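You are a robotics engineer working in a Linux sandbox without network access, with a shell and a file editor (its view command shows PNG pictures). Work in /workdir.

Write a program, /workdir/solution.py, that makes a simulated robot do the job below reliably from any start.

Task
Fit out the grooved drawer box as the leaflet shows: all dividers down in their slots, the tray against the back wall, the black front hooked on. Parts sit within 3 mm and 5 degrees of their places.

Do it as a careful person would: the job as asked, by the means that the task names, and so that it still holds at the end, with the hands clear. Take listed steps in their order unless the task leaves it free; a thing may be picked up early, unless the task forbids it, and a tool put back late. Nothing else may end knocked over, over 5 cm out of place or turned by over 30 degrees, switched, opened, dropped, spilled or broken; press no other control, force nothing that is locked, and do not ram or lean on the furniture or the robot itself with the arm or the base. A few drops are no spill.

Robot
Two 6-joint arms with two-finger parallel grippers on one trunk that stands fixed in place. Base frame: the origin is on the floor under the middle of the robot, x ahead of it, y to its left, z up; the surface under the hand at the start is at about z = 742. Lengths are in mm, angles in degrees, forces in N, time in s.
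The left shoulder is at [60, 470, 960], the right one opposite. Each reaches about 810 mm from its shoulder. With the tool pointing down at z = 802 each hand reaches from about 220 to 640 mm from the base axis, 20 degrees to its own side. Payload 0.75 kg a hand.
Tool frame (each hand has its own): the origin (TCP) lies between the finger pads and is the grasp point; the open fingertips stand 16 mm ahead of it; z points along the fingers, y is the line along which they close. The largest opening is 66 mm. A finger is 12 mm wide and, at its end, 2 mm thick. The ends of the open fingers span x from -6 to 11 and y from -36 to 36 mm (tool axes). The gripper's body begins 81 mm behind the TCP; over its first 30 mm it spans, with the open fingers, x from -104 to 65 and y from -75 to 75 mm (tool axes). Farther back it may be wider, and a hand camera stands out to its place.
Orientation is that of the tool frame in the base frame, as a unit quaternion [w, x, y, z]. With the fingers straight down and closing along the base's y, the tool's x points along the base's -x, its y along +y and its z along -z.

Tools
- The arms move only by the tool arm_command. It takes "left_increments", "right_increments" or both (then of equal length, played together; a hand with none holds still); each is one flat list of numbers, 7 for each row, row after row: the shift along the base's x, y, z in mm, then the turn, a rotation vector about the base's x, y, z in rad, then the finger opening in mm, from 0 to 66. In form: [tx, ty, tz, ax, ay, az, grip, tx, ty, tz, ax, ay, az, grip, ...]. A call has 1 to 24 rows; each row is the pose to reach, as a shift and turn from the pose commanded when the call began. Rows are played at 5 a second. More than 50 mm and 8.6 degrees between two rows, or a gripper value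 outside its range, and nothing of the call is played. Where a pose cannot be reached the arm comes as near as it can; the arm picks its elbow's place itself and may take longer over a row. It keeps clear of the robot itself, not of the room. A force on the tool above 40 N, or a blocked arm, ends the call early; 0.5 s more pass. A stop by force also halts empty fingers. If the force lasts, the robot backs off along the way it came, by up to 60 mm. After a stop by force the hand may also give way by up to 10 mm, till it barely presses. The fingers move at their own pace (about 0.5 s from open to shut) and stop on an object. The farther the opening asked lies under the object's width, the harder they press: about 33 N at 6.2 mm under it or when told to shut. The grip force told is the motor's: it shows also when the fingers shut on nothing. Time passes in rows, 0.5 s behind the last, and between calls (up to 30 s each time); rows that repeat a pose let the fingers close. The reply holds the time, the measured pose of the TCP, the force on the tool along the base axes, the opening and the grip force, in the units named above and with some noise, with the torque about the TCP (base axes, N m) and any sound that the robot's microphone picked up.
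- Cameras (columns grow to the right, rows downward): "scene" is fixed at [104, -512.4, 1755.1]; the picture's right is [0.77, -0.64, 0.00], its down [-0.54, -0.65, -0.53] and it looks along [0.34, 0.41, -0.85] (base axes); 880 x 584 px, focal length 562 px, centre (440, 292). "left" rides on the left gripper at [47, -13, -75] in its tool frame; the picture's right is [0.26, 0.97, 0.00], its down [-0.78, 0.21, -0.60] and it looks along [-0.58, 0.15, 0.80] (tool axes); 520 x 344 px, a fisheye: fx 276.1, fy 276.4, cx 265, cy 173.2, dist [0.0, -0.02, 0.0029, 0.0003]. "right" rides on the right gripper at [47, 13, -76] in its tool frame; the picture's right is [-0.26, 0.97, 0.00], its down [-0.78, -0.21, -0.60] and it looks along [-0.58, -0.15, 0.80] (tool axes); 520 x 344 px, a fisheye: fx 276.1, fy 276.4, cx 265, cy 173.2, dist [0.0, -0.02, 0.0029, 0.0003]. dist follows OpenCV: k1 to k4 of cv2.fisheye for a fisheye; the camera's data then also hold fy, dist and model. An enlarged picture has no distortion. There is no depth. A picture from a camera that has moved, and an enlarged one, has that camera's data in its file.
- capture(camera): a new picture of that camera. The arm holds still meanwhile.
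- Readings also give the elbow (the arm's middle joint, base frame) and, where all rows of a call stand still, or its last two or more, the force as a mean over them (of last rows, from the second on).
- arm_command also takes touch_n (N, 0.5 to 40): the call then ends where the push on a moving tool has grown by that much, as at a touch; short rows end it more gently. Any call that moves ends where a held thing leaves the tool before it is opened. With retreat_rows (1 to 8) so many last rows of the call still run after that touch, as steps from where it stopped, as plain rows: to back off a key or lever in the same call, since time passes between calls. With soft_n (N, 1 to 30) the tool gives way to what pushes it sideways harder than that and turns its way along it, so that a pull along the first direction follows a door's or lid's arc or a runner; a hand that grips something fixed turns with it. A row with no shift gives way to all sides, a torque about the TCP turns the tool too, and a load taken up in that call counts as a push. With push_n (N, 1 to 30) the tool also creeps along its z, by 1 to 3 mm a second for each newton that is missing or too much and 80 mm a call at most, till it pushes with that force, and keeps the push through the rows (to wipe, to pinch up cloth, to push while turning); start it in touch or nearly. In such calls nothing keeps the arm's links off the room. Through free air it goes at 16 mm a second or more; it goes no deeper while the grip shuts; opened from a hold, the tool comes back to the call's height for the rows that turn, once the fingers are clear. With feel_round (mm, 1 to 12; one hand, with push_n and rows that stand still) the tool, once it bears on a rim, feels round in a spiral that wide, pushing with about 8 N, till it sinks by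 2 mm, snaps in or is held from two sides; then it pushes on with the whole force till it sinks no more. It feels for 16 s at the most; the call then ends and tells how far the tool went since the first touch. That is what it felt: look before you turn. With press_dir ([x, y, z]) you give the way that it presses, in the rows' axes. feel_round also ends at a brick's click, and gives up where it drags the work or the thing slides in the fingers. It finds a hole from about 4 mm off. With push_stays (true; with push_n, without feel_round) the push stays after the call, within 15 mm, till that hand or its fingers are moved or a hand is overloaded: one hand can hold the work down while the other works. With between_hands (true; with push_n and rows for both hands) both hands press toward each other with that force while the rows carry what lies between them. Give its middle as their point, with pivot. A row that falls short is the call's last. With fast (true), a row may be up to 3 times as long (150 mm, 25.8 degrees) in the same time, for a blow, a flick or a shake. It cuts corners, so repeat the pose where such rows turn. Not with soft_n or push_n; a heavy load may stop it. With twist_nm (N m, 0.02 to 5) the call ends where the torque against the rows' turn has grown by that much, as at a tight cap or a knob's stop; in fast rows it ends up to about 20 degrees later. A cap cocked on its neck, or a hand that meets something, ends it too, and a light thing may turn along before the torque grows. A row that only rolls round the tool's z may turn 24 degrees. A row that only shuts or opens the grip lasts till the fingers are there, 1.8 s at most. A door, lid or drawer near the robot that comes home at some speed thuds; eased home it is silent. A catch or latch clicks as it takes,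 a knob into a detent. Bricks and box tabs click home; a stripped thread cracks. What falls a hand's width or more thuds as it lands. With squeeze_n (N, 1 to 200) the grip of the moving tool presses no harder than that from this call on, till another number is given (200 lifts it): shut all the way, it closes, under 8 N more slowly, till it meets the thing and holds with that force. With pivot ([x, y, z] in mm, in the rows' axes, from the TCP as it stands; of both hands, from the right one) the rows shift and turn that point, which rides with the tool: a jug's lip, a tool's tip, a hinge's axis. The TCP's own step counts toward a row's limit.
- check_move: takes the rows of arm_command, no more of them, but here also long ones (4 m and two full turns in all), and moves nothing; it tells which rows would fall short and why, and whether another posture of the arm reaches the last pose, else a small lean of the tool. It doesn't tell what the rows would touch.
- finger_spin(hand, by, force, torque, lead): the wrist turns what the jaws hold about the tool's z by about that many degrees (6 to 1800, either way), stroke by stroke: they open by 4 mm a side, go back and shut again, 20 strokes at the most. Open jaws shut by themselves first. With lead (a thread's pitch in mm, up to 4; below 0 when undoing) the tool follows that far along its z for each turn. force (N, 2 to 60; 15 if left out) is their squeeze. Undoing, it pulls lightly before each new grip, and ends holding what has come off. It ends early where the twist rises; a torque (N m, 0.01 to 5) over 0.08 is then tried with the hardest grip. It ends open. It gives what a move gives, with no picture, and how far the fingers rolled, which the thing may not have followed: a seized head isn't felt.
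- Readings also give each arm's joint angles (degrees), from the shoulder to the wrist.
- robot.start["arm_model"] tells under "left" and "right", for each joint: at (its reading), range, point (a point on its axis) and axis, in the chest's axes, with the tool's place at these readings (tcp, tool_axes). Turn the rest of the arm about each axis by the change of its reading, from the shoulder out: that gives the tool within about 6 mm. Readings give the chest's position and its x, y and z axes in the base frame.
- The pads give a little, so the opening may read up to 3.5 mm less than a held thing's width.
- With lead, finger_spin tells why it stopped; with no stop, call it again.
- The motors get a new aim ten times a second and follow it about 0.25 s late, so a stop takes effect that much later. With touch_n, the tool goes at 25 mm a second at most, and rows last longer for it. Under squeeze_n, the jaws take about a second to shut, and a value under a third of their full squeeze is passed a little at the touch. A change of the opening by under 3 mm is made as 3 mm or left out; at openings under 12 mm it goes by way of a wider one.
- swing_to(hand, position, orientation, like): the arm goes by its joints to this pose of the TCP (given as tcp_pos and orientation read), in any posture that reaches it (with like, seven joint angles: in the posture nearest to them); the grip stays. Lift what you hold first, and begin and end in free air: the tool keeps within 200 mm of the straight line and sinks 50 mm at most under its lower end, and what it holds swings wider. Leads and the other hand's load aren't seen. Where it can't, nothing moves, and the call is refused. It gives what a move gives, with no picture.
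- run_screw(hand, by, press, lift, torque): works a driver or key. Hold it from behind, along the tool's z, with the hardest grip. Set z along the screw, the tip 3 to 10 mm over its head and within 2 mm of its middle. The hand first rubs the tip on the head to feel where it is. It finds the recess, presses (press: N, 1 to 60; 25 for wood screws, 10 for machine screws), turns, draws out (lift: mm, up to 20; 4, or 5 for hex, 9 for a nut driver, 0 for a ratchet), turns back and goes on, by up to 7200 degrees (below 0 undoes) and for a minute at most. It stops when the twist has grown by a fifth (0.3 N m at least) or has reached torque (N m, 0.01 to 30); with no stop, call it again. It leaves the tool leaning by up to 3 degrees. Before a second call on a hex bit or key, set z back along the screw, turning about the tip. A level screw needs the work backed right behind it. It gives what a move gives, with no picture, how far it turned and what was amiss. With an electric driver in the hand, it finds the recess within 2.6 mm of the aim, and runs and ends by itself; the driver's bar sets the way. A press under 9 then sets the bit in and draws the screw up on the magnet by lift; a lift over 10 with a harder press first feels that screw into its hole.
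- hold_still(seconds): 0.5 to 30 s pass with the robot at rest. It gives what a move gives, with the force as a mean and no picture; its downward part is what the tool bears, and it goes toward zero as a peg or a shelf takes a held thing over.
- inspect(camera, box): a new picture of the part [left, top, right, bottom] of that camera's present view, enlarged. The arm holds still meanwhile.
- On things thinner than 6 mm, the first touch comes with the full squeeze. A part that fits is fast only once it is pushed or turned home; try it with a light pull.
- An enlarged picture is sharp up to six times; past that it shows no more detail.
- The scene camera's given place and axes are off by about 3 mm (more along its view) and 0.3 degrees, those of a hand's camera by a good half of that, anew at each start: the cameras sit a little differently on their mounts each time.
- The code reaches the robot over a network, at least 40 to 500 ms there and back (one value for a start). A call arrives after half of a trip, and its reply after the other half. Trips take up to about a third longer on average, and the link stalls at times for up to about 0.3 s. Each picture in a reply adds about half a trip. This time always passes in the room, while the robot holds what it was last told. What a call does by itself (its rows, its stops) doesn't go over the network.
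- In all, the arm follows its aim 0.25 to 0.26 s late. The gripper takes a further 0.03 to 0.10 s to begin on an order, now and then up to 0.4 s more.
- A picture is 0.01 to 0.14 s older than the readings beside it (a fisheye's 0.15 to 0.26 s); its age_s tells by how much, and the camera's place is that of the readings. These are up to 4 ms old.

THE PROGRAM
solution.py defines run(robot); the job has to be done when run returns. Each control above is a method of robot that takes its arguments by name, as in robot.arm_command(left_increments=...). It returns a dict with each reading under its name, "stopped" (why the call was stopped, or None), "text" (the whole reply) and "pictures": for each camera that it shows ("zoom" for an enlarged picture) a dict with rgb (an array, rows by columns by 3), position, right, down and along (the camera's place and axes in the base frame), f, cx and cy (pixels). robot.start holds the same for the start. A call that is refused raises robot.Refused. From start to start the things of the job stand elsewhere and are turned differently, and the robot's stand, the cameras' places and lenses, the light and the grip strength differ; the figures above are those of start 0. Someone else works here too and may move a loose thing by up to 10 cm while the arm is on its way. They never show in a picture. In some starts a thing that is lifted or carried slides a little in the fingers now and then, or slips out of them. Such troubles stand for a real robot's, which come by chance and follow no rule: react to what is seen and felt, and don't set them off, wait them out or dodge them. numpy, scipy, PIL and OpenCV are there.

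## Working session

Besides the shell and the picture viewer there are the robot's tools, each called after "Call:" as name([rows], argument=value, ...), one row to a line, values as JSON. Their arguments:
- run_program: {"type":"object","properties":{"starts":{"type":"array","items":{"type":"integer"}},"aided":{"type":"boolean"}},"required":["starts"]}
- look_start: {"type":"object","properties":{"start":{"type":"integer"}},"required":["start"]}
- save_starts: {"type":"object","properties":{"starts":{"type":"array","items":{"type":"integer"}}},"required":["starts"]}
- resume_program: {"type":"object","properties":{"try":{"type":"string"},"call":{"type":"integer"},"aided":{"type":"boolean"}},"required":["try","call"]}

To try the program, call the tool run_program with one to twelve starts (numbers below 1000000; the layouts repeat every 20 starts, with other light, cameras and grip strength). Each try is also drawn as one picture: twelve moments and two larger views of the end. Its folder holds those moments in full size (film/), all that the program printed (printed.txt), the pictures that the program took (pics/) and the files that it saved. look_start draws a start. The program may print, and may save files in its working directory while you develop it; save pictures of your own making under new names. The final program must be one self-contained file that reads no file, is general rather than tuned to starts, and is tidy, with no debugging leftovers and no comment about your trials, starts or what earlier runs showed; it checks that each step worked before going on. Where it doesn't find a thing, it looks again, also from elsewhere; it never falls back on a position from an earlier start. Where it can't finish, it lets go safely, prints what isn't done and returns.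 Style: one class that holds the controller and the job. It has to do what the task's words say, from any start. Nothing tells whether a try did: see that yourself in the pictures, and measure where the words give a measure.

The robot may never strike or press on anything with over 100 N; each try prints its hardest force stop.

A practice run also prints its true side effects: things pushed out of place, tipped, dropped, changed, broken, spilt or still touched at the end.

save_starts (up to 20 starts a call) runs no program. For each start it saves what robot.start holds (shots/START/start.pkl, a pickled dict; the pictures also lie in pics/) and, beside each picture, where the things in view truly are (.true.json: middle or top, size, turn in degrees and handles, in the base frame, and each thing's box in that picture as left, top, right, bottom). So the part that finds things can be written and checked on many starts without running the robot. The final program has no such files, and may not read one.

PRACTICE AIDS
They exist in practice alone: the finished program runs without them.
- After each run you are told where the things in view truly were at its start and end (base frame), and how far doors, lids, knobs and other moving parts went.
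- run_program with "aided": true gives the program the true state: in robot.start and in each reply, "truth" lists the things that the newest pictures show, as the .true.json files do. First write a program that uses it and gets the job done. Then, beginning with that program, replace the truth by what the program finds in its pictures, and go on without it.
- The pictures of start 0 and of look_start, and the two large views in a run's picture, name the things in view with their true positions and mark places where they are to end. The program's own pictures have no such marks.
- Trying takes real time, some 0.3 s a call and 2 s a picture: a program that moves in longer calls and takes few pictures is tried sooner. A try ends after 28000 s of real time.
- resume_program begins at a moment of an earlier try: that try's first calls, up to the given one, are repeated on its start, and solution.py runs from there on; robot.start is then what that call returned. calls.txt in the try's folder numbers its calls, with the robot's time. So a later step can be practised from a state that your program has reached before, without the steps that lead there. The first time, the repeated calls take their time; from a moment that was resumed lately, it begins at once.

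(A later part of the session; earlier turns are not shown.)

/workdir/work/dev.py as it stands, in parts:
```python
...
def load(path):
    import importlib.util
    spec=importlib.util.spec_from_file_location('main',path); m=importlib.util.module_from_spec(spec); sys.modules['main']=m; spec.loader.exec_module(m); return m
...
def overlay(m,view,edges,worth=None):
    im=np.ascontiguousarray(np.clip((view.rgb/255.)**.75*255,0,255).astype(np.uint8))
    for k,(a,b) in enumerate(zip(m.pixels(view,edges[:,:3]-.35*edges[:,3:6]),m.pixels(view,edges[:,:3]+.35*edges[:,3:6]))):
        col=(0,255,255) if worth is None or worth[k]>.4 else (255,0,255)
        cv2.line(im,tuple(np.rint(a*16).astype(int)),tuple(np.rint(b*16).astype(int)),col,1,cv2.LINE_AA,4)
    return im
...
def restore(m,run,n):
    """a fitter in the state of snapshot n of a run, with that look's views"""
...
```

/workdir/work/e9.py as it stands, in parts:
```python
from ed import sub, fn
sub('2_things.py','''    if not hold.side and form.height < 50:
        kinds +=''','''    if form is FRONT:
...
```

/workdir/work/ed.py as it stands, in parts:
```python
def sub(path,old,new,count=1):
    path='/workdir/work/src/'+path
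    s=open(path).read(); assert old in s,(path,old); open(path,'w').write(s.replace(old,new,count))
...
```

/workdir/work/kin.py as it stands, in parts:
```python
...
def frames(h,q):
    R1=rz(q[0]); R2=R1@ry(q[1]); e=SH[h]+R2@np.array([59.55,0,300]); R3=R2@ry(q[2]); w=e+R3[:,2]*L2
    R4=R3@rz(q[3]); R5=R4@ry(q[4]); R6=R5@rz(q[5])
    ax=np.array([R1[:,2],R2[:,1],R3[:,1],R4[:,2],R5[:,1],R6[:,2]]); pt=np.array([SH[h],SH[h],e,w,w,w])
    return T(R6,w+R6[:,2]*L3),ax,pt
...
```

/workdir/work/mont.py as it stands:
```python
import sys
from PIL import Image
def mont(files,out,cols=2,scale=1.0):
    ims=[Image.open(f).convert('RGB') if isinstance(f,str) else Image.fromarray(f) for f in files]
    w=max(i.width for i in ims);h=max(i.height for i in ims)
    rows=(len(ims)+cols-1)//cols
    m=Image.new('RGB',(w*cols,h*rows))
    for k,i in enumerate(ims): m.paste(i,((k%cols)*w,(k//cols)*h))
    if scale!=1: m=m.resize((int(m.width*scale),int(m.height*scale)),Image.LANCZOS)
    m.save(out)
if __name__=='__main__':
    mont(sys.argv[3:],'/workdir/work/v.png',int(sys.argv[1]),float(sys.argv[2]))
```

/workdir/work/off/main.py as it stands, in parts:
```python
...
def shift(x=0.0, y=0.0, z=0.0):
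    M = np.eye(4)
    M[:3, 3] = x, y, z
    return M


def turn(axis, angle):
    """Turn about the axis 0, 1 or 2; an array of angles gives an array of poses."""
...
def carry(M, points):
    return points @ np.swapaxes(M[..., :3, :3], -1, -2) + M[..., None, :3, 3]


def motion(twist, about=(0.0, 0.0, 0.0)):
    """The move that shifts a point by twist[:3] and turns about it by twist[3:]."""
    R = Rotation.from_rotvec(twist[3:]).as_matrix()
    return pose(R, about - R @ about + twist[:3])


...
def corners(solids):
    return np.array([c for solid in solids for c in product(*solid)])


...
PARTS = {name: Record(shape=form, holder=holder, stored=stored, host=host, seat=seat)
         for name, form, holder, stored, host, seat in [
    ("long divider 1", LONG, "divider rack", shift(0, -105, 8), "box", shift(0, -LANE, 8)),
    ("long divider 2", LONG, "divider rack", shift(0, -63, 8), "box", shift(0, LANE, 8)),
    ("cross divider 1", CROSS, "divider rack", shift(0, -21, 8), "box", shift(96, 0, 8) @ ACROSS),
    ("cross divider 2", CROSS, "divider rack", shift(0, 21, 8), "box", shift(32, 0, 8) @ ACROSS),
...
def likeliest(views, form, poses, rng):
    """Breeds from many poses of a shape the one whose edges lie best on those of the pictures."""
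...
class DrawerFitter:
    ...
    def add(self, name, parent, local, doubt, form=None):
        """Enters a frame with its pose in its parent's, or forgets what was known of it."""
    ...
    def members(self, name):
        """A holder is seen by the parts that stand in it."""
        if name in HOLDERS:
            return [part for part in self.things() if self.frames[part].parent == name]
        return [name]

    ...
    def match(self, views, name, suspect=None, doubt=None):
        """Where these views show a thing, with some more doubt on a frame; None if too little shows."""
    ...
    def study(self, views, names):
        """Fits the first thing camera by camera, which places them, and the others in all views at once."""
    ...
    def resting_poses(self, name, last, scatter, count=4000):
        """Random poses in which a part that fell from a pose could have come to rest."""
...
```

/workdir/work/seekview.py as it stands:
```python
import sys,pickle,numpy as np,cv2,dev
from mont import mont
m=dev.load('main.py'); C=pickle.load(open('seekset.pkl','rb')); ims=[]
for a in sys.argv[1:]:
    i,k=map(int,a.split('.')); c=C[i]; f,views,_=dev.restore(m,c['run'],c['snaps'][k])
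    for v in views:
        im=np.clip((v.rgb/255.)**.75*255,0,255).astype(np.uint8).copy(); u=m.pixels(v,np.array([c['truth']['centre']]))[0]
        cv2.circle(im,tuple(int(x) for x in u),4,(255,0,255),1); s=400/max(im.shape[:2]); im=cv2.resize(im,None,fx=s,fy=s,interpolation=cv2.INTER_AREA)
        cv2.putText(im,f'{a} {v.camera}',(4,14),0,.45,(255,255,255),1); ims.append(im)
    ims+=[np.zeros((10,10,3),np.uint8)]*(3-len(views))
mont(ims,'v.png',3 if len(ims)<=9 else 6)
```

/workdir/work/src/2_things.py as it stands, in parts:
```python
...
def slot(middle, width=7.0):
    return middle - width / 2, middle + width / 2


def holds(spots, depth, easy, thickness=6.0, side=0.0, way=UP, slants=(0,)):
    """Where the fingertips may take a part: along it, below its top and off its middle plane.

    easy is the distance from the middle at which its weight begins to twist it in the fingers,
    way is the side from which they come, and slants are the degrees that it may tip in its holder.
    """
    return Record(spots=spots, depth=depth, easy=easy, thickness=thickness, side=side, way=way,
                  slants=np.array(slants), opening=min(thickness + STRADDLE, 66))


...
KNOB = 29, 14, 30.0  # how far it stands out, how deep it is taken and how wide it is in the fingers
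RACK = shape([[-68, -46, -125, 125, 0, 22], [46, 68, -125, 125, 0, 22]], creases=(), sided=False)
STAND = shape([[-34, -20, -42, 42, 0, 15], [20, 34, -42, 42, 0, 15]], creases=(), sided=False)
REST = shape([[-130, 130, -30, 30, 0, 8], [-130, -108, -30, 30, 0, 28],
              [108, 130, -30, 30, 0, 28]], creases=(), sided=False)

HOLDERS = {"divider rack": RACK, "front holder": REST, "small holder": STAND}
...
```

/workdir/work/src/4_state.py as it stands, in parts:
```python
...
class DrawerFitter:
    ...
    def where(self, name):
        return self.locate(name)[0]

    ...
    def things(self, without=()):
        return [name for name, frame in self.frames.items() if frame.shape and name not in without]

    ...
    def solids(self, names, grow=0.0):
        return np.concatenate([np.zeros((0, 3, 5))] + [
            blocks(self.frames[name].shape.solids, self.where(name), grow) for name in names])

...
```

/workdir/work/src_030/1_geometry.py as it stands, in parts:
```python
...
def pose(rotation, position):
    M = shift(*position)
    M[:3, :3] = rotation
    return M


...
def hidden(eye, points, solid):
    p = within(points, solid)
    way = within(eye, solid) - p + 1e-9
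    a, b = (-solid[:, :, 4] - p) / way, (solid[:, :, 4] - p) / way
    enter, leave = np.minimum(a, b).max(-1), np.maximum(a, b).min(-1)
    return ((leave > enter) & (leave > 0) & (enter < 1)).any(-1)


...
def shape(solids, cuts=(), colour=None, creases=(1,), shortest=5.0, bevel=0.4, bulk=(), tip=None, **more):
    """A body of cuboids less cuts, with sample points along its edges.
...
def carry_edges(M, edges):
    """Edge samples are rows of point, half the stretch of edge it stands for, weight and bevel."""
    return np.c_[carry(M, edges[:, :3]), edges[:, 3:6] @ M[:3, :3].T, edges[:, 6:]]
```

View /workdir/work/v.png

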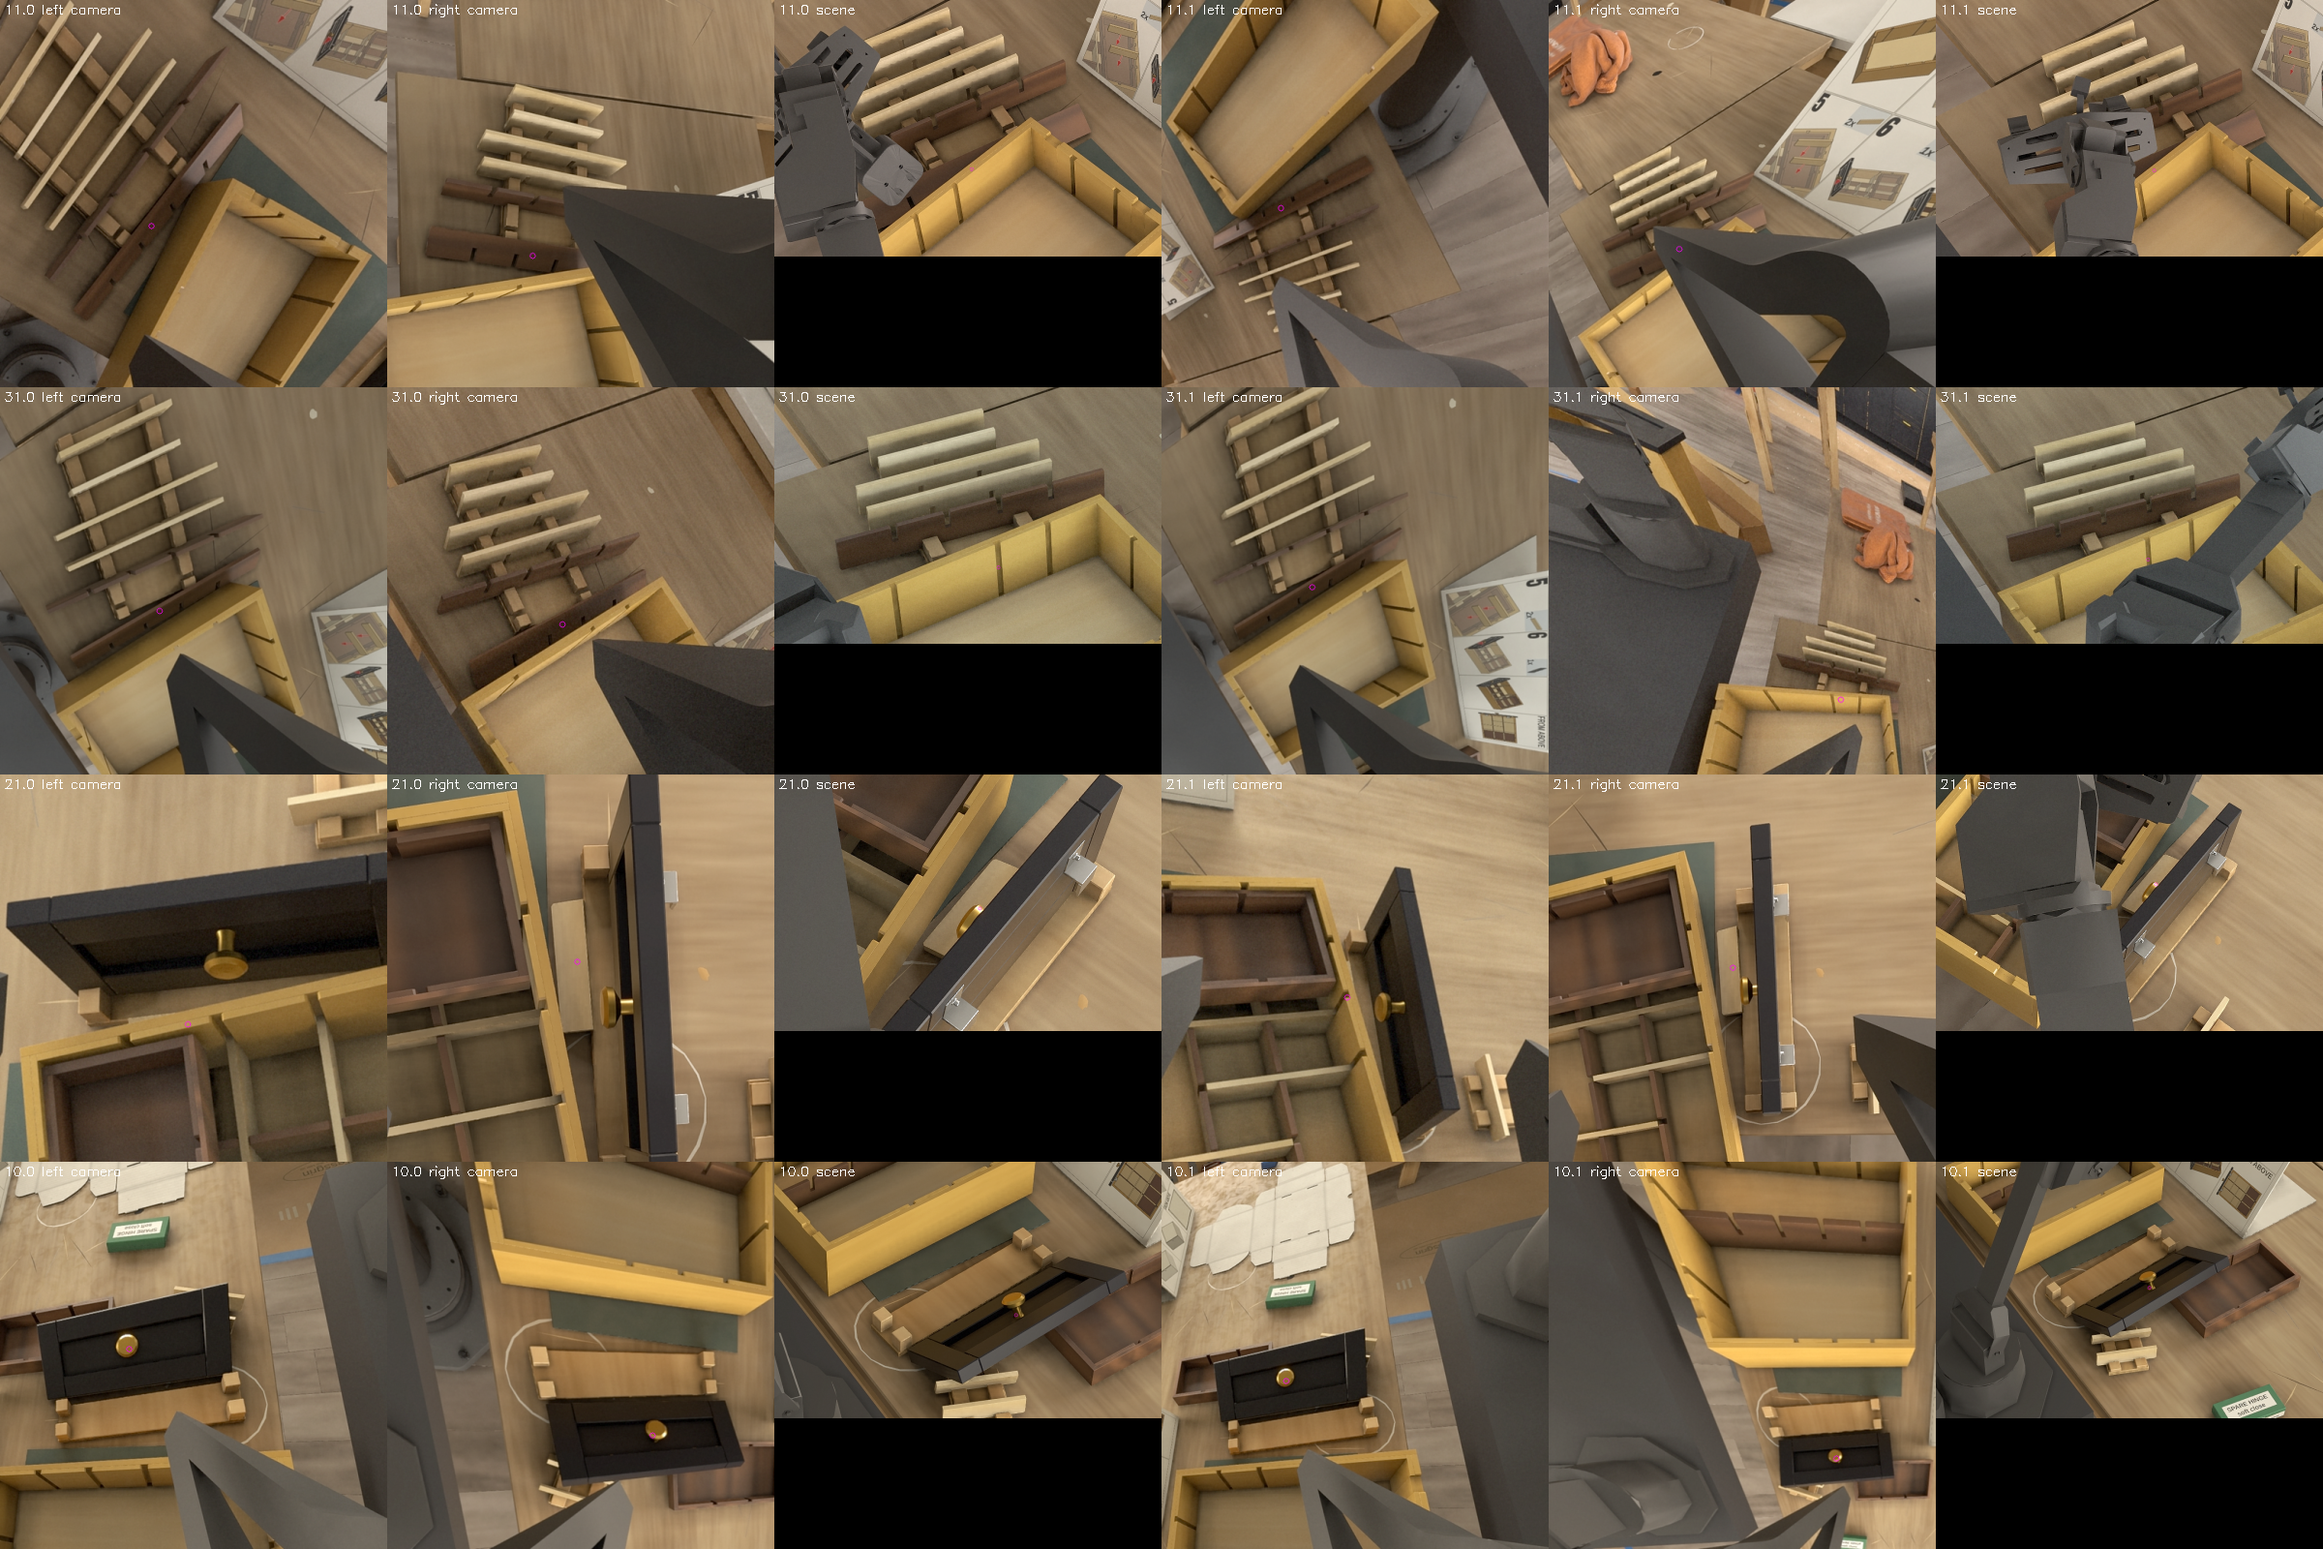

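```bash
cd /workdir/work; cp -r src src_035; cat > seektest.py <<'E'
import sys,pickle,numpy as np,dev,time
m=dev.load('main.py'); C=pickle.load(open('seekset.pkl','rb'))
def prep(i,k):
    c=C[i]; f,views,_=dev.restore(m,c['run'],c['snaps'][k]); f.rest=lambda *a:None
    for thing in "box", *(h for h in m.HOLDERS if f.members(h)): f.study(views,[thing])
    return c,f,views
def err(c,M):
    form=m.PARTS[c['name']].shape; P=m.carry(M,m.corners(form.solids)); L=m.corners(form.solids); mid=m.carry(M,((L.min(0)+L.max(0))/2)[None])[0]
    return np.linalg.norm(mid-c['truth']['centre']),np.degrees(np.arccos(np.clip(M[2,2],-1,1)))
if __name__=='__main__':
  for a in sys.argv[1:]:
    i,k=map(int,a.split('.')); c,f,views=prep(i,k); name=c['name']; form=m.PARTS[name].shape
    poses=f.resting_poses(name,c['last'],35+25*k); print(a,name,c['truth']['centre'],c['truth']['tilt'])
    ud=m.shift(z=form.height)@m.turn(0,np.pi)
    for some in np.array_split(poses,5):
        M=m.likeliest(views,form,some,f.rng); out=[]
        for N in M,M@ud:
            f.add(name,None,N,m.FALLEN); r=f.match(views,name)
            if r: N=m.motion(r.twist,N[:3,3])@N; out.append('%.2f n%d err %.0f tilt %.0f'%(r.score,r.count,*err(c,N)))
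        print('   ',out)
E
python3 seektest.py 11.0 11.1 31.0 31.1 21.0 21.1 10.0 10.1 36.0 36.1
```

```text
11.0 long divider 1 [480.0, 229.0, 755.0] 128
    ['0.38 n284 err 70 tilt 102', '0.42 n308 err 68 tilt 70']
    ['0.44 n272 err 70 tilt 96', '0.34 n271 err 72 tilt 70']
    ['0.45 n226 err 71 tilt 101', '0.27 n300 err 71 tilt 75']
    ['0.30 n306 err 69 tilt 95', '0.29 n304 err 71 tilt 76']
    ['0.32 n295 err 69 tilt 95', '0.37 n306 err 70 tilt 70']
11.1 long divider 1 [480.0, 229.0, 755.0] 128
    ['0.36 n265 err 103 tilt 103', '0.37 n164 err 110 tilt 83']
    ['0.33 n237 err 72 tilt 103', '0.26 n253 err 71 tilt 77']
    ['0.34 n339 err 130 tilt 36', '0.32 n334 err 127 tilt 143']
    ['0.39 n252 err 73 tilt 109', '0.25 n246 err 73 tilt 78']
    ['0.28 n269 err 82 tilt 41', '0.35 n276 err 82 tilt 144']
31.0 long divider 1 [421.0, 175.0, 756.0] 132
    ['0.22 n306 err 66 tilt 86', '0.15 n289 err 65 tilt 99']
    ['0.23 n339 err 64 tilt 97', '0.26 n417 err 63 tilt 88']
    ['0.27 n248 err 62 tilt 65', '0.23 n338 err 61 tilt 111']
    ['0.14 n264 err 62 tilt 82', '0.17 n340 err 67 tilt 104']
    ['0.60 n310 err 9 tilt 19', '0.55 n298 err 11 tilt 161']
31.1 long divider 1 [421.0, 175.0, 756.0] 132
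    ['0.28 n210 err 34 tilt 57', '0.32 n199 err 40 tilt 148']
    ['0.69 n200 err 25 tilt 15', '0.66 n218 err 18 tilt 166']
    ['0.37 n225 err 103 tilt 98', '0.45 n366 err 103 tilt 90']
    ['0.41 n337 err 44 tilt 14', '0.46 n344 err 52 tilt 166']
    ['0.42 n356 err 51 tilt 14', '0.49 n328 err 40 tilt 166']
21.0 tray divider 1 [528.0, -193.0, 747.0] 72
    ['0.32 n97 err 122 tilt 102', '0.41 n103 err 125 tilt 73']
    ['0.34 n133 err 84 tilt 101', '0.28 n137 err 85 tilt 86']
    ['0.31 n144 err 81 tilt 13', '0.39 n146 err 84 tilt 162']
    ['0.29 n112 err 94 tilt 5', '0.37 n101 err 97 tilt 177']
    ['0.28 n139 err 94 tilt 28', '0.31 n128 err 91 tilt 153']
21.1 tray divider 1 [528.0, -193.0, 747.0] 72
    ['0.34 n97 err 106 tilt 8', '0.27 n78 err 100 tilt 173']
    ['0.39 n106 err 73 tilt 84', '0.38 n104 err 69 tilt 93']
    ['0.35 n76 err 100 tilt 30', '0.35 n72 err 100 tilt 151']
    ['0.38 n92 err 69 tilt 87', '0.41 n87 err 71 tilt 92']
    ['0.45 n88 err 107 tilt 6', '0.42 n87 err 106 tilt 174']
10.0 front [424.0, -416.0, 778.0] 60
    ['0.20 n492 err 73 tilt 69', '0.34 n337 err 72 tilt 119']
    ['0.16 n451 err 83 tilt 89', '0.22 n379 err 84 tilt 103']
    ['0.18 n476 err 40 tilt 121', '0.27 n424 err 36 tilt 73']
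    ['0.25 n370 err 54 tilt 86', '0.18 n513 err 66 tilt 86']
    ['0.19 n491 err 75 tilt 69', '0.30 n321 err 80 tilt 115']
10.1 front [424.0, -416.0, 778.0] 60
    ['0.18 n453 err 70 tilt 88', '0.24 n386 err 73 tilt 96']
    ['0.17 n483 err 68 tilt 84', '0.21 n364 err 68 tilt 105']
    ['0.41 n464 err 5 tilt 60', '0.65 n363 err 2 tilt 120']
    ['0.36 n367 err 6 tilt 110', '0.25 n477 err 7 tilt 80']
    ['0.18 n525 err 77 tilt 70', '0.21 n375 err 69 tilt 105']
36.0 tray divider 1 [482.0, -577.0, 743.0] 90
    ['0.39 n141 err 85 tilt 2', '0.38 n146 err 85 tilt 178']
    ['0.38 n136 err 85 tilt 2', '0.45 n145 err 84 tilt 177']
    ['0.36 n146 err 82 tilt 9', '0.37 n144 err 84 tilt 171']
    ['0.56 n40 err 75 tilt 4', '0.79 n41 err 74 tilt 179']
    ['0.39 n131 err 84 tilt 3', '0.38 n128 err 85 tilt 177']
36.1 tray divider 1 [482.0, -577.0, 743.0] 90
    ['0.46 n120 err 84 tilt 10', '0.48 n122 err 84 tilt 170']
    ['0.29 n112 err 83 tilt 4', '0.33 n110 err 84 tilt 175']
    ['0.34 n97 err 84 tilt 9', '0.41 n95 err 84 tilt 171']
    ['0.43 n97 err 84 tilt 9', '0.41 n105 err 84 tilt 171']
    ['0.35 n100 err 84 tilt 9', '0.40 n99 err 84 tilt 171']
```

```bash
cd /workdir/work; python3 seekview.py 36.0 28.0 45.0 46.0 19.0 22.0
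```

```text
(no output)
```

View /workdir/work/v.png

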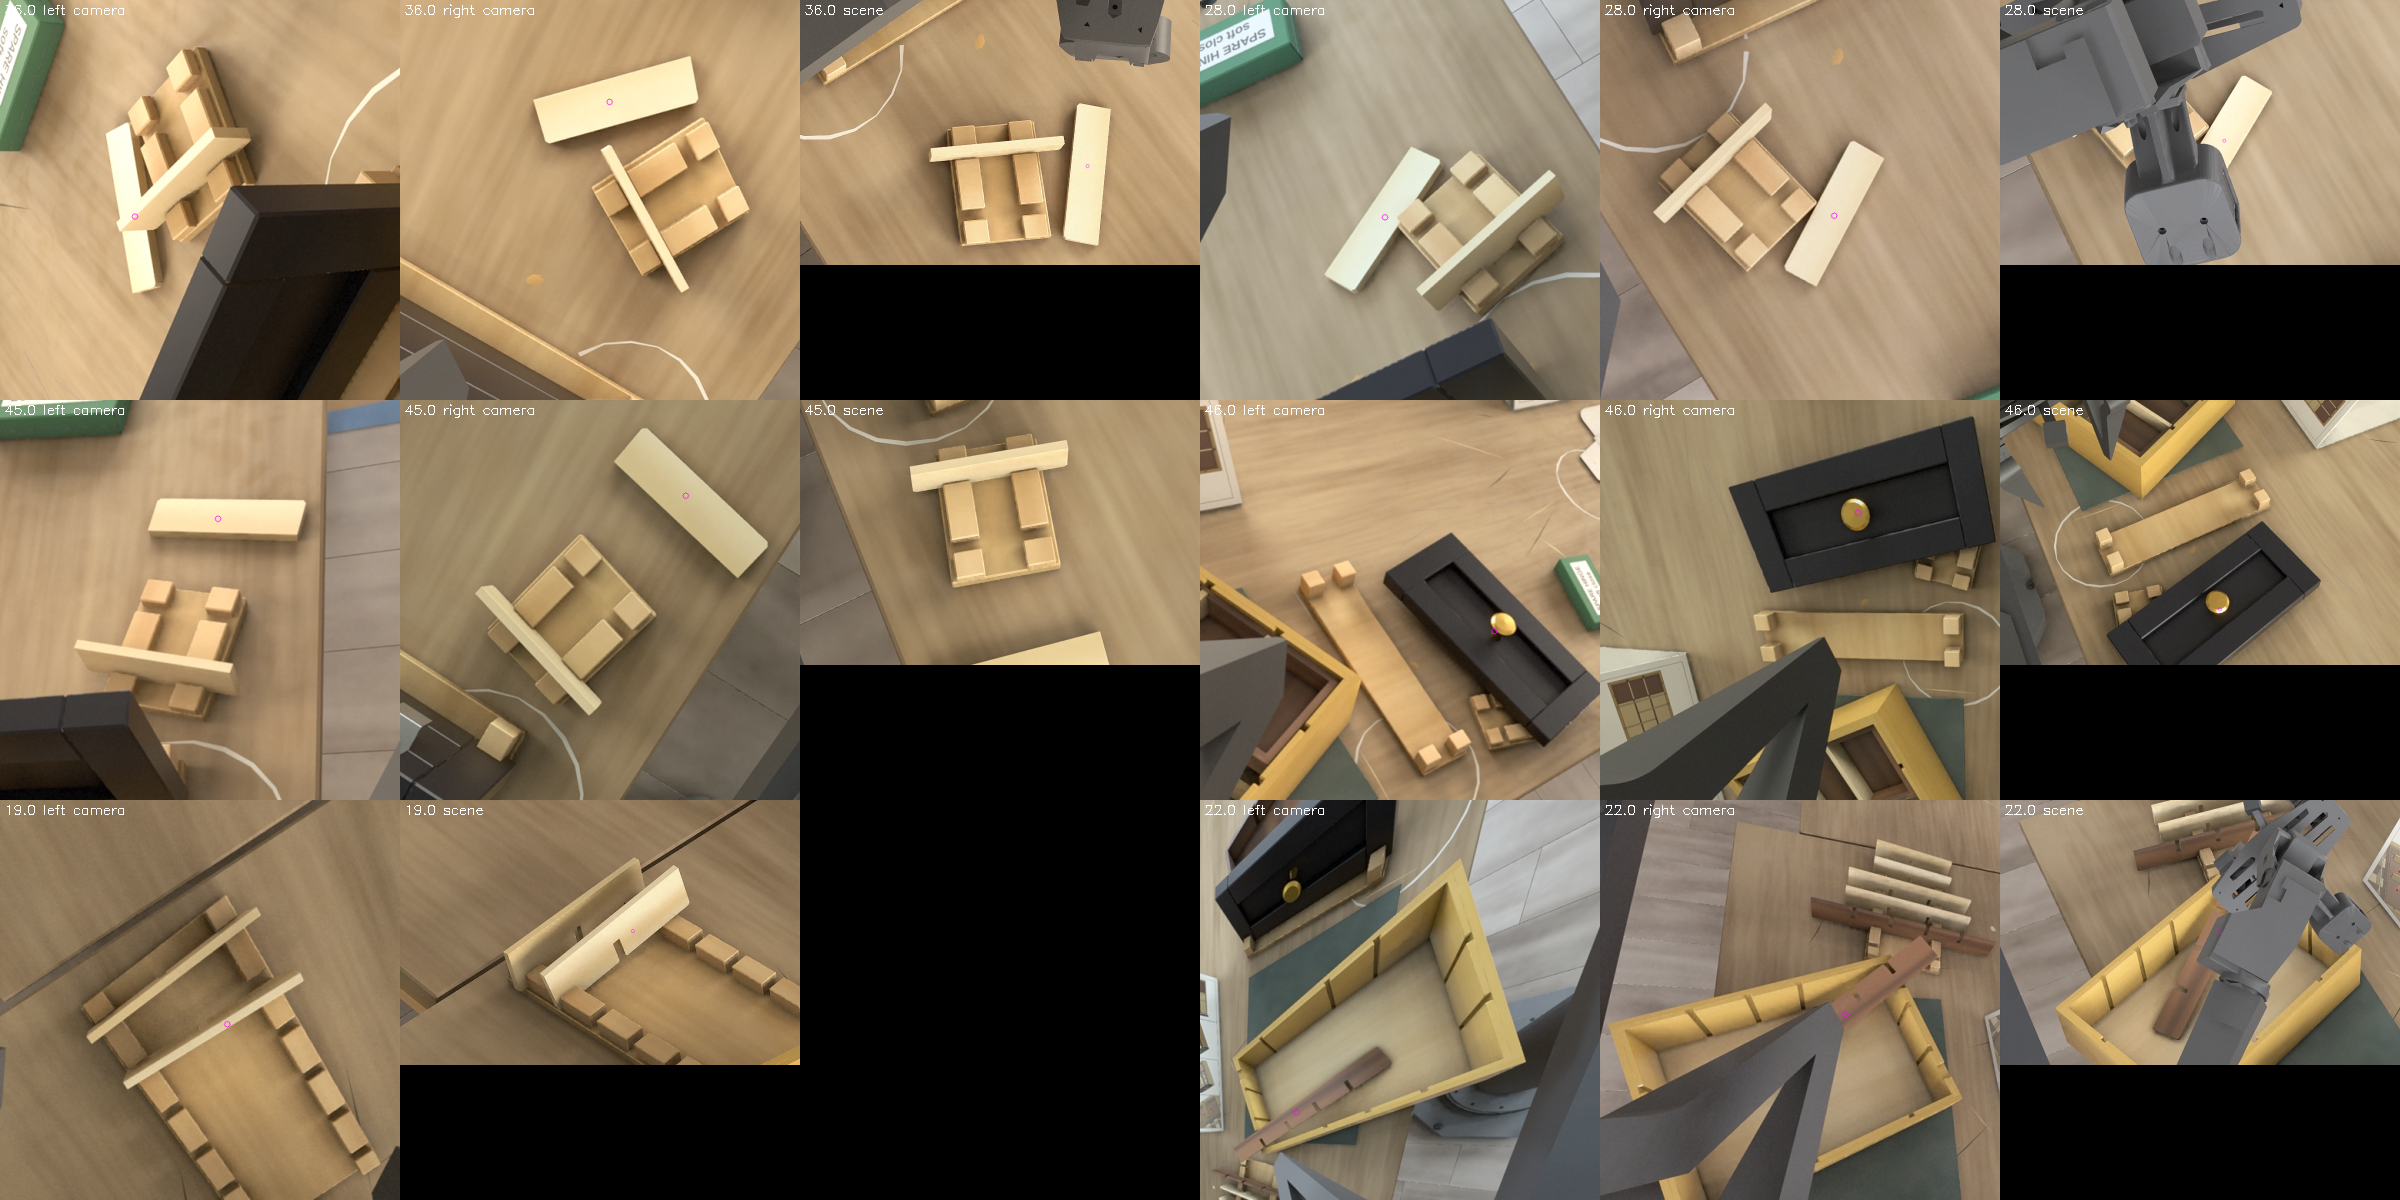

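```bash
cd /workdir/work; python3 - <<'E'
from ed import *
sub('2_things.py','''RACK = shape([[-68, -46, -125, 125, 0, 22], [46, 68, -125, 125, 0, 22]], creases=(), sided=False)
STAND = shape([[-34, -20, -42, 42, 0, 15], [20, 34, -42, 42, 0, 15]], creases=(), sided=False)
REST = shape([[-130, 130, -30, 30, 0, 8], [-130, -108, -30, 30, 0, 28],
              [108, 130, -30, 30, 0, 28]], creases=(), sided=False)
''','''RACK = holder(46, 68, 125, 22, [slot(y, 8) for y in range(-105, 106, 42)])
STAND = holder(20, 34, 42, 15, [slot(y, 9) for y in (-22, 22)])
REST = holder(108, 130, 30, 28, [slot(0, 20)])
''')
sub('2_things.py','''def holds(spots''','''def holder(inner, outer, half, height, slots):
    """A plate with two slotted rails."""
    return shape([[-outer, outer, -half, half, 0, 8], [-outer, -inner, -half, half, 0, height],
                  [inner, outer, -half, half, 0, height]],
                 [[-outer, outer, *span, 8, height] for span in slots], sided=False)


def holds(spots''')
E
python3 dev.py; cat > hv.py <<'E'
import sys,numpy as np,cv2,dev
from seektest import *
from mont import mont
ims=[]
for a in sys.argv[1:]:
    i,k,j=map(int,a.split('.')); c,f,views=prep(i,k); v=views[j]; v.pose=f.where(v.camera)
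    e=np.concatenate([m.carry_edges(f.where(h),f.frames[h].shape.edges) for h in m.HOLDERS]); e=e[~m.hidden(v.pose[:3,3],e[:,:3],f.solids(f.things(),-.3))]
    ims.append(dev.overlay(m,v,e))
mont(ims,'v.png',3)
E
python3 hv.py 36.0.1 45.0.0 46.0.0 19.0.0 19.0.1 10.0.1
```

```text
(no output)
```

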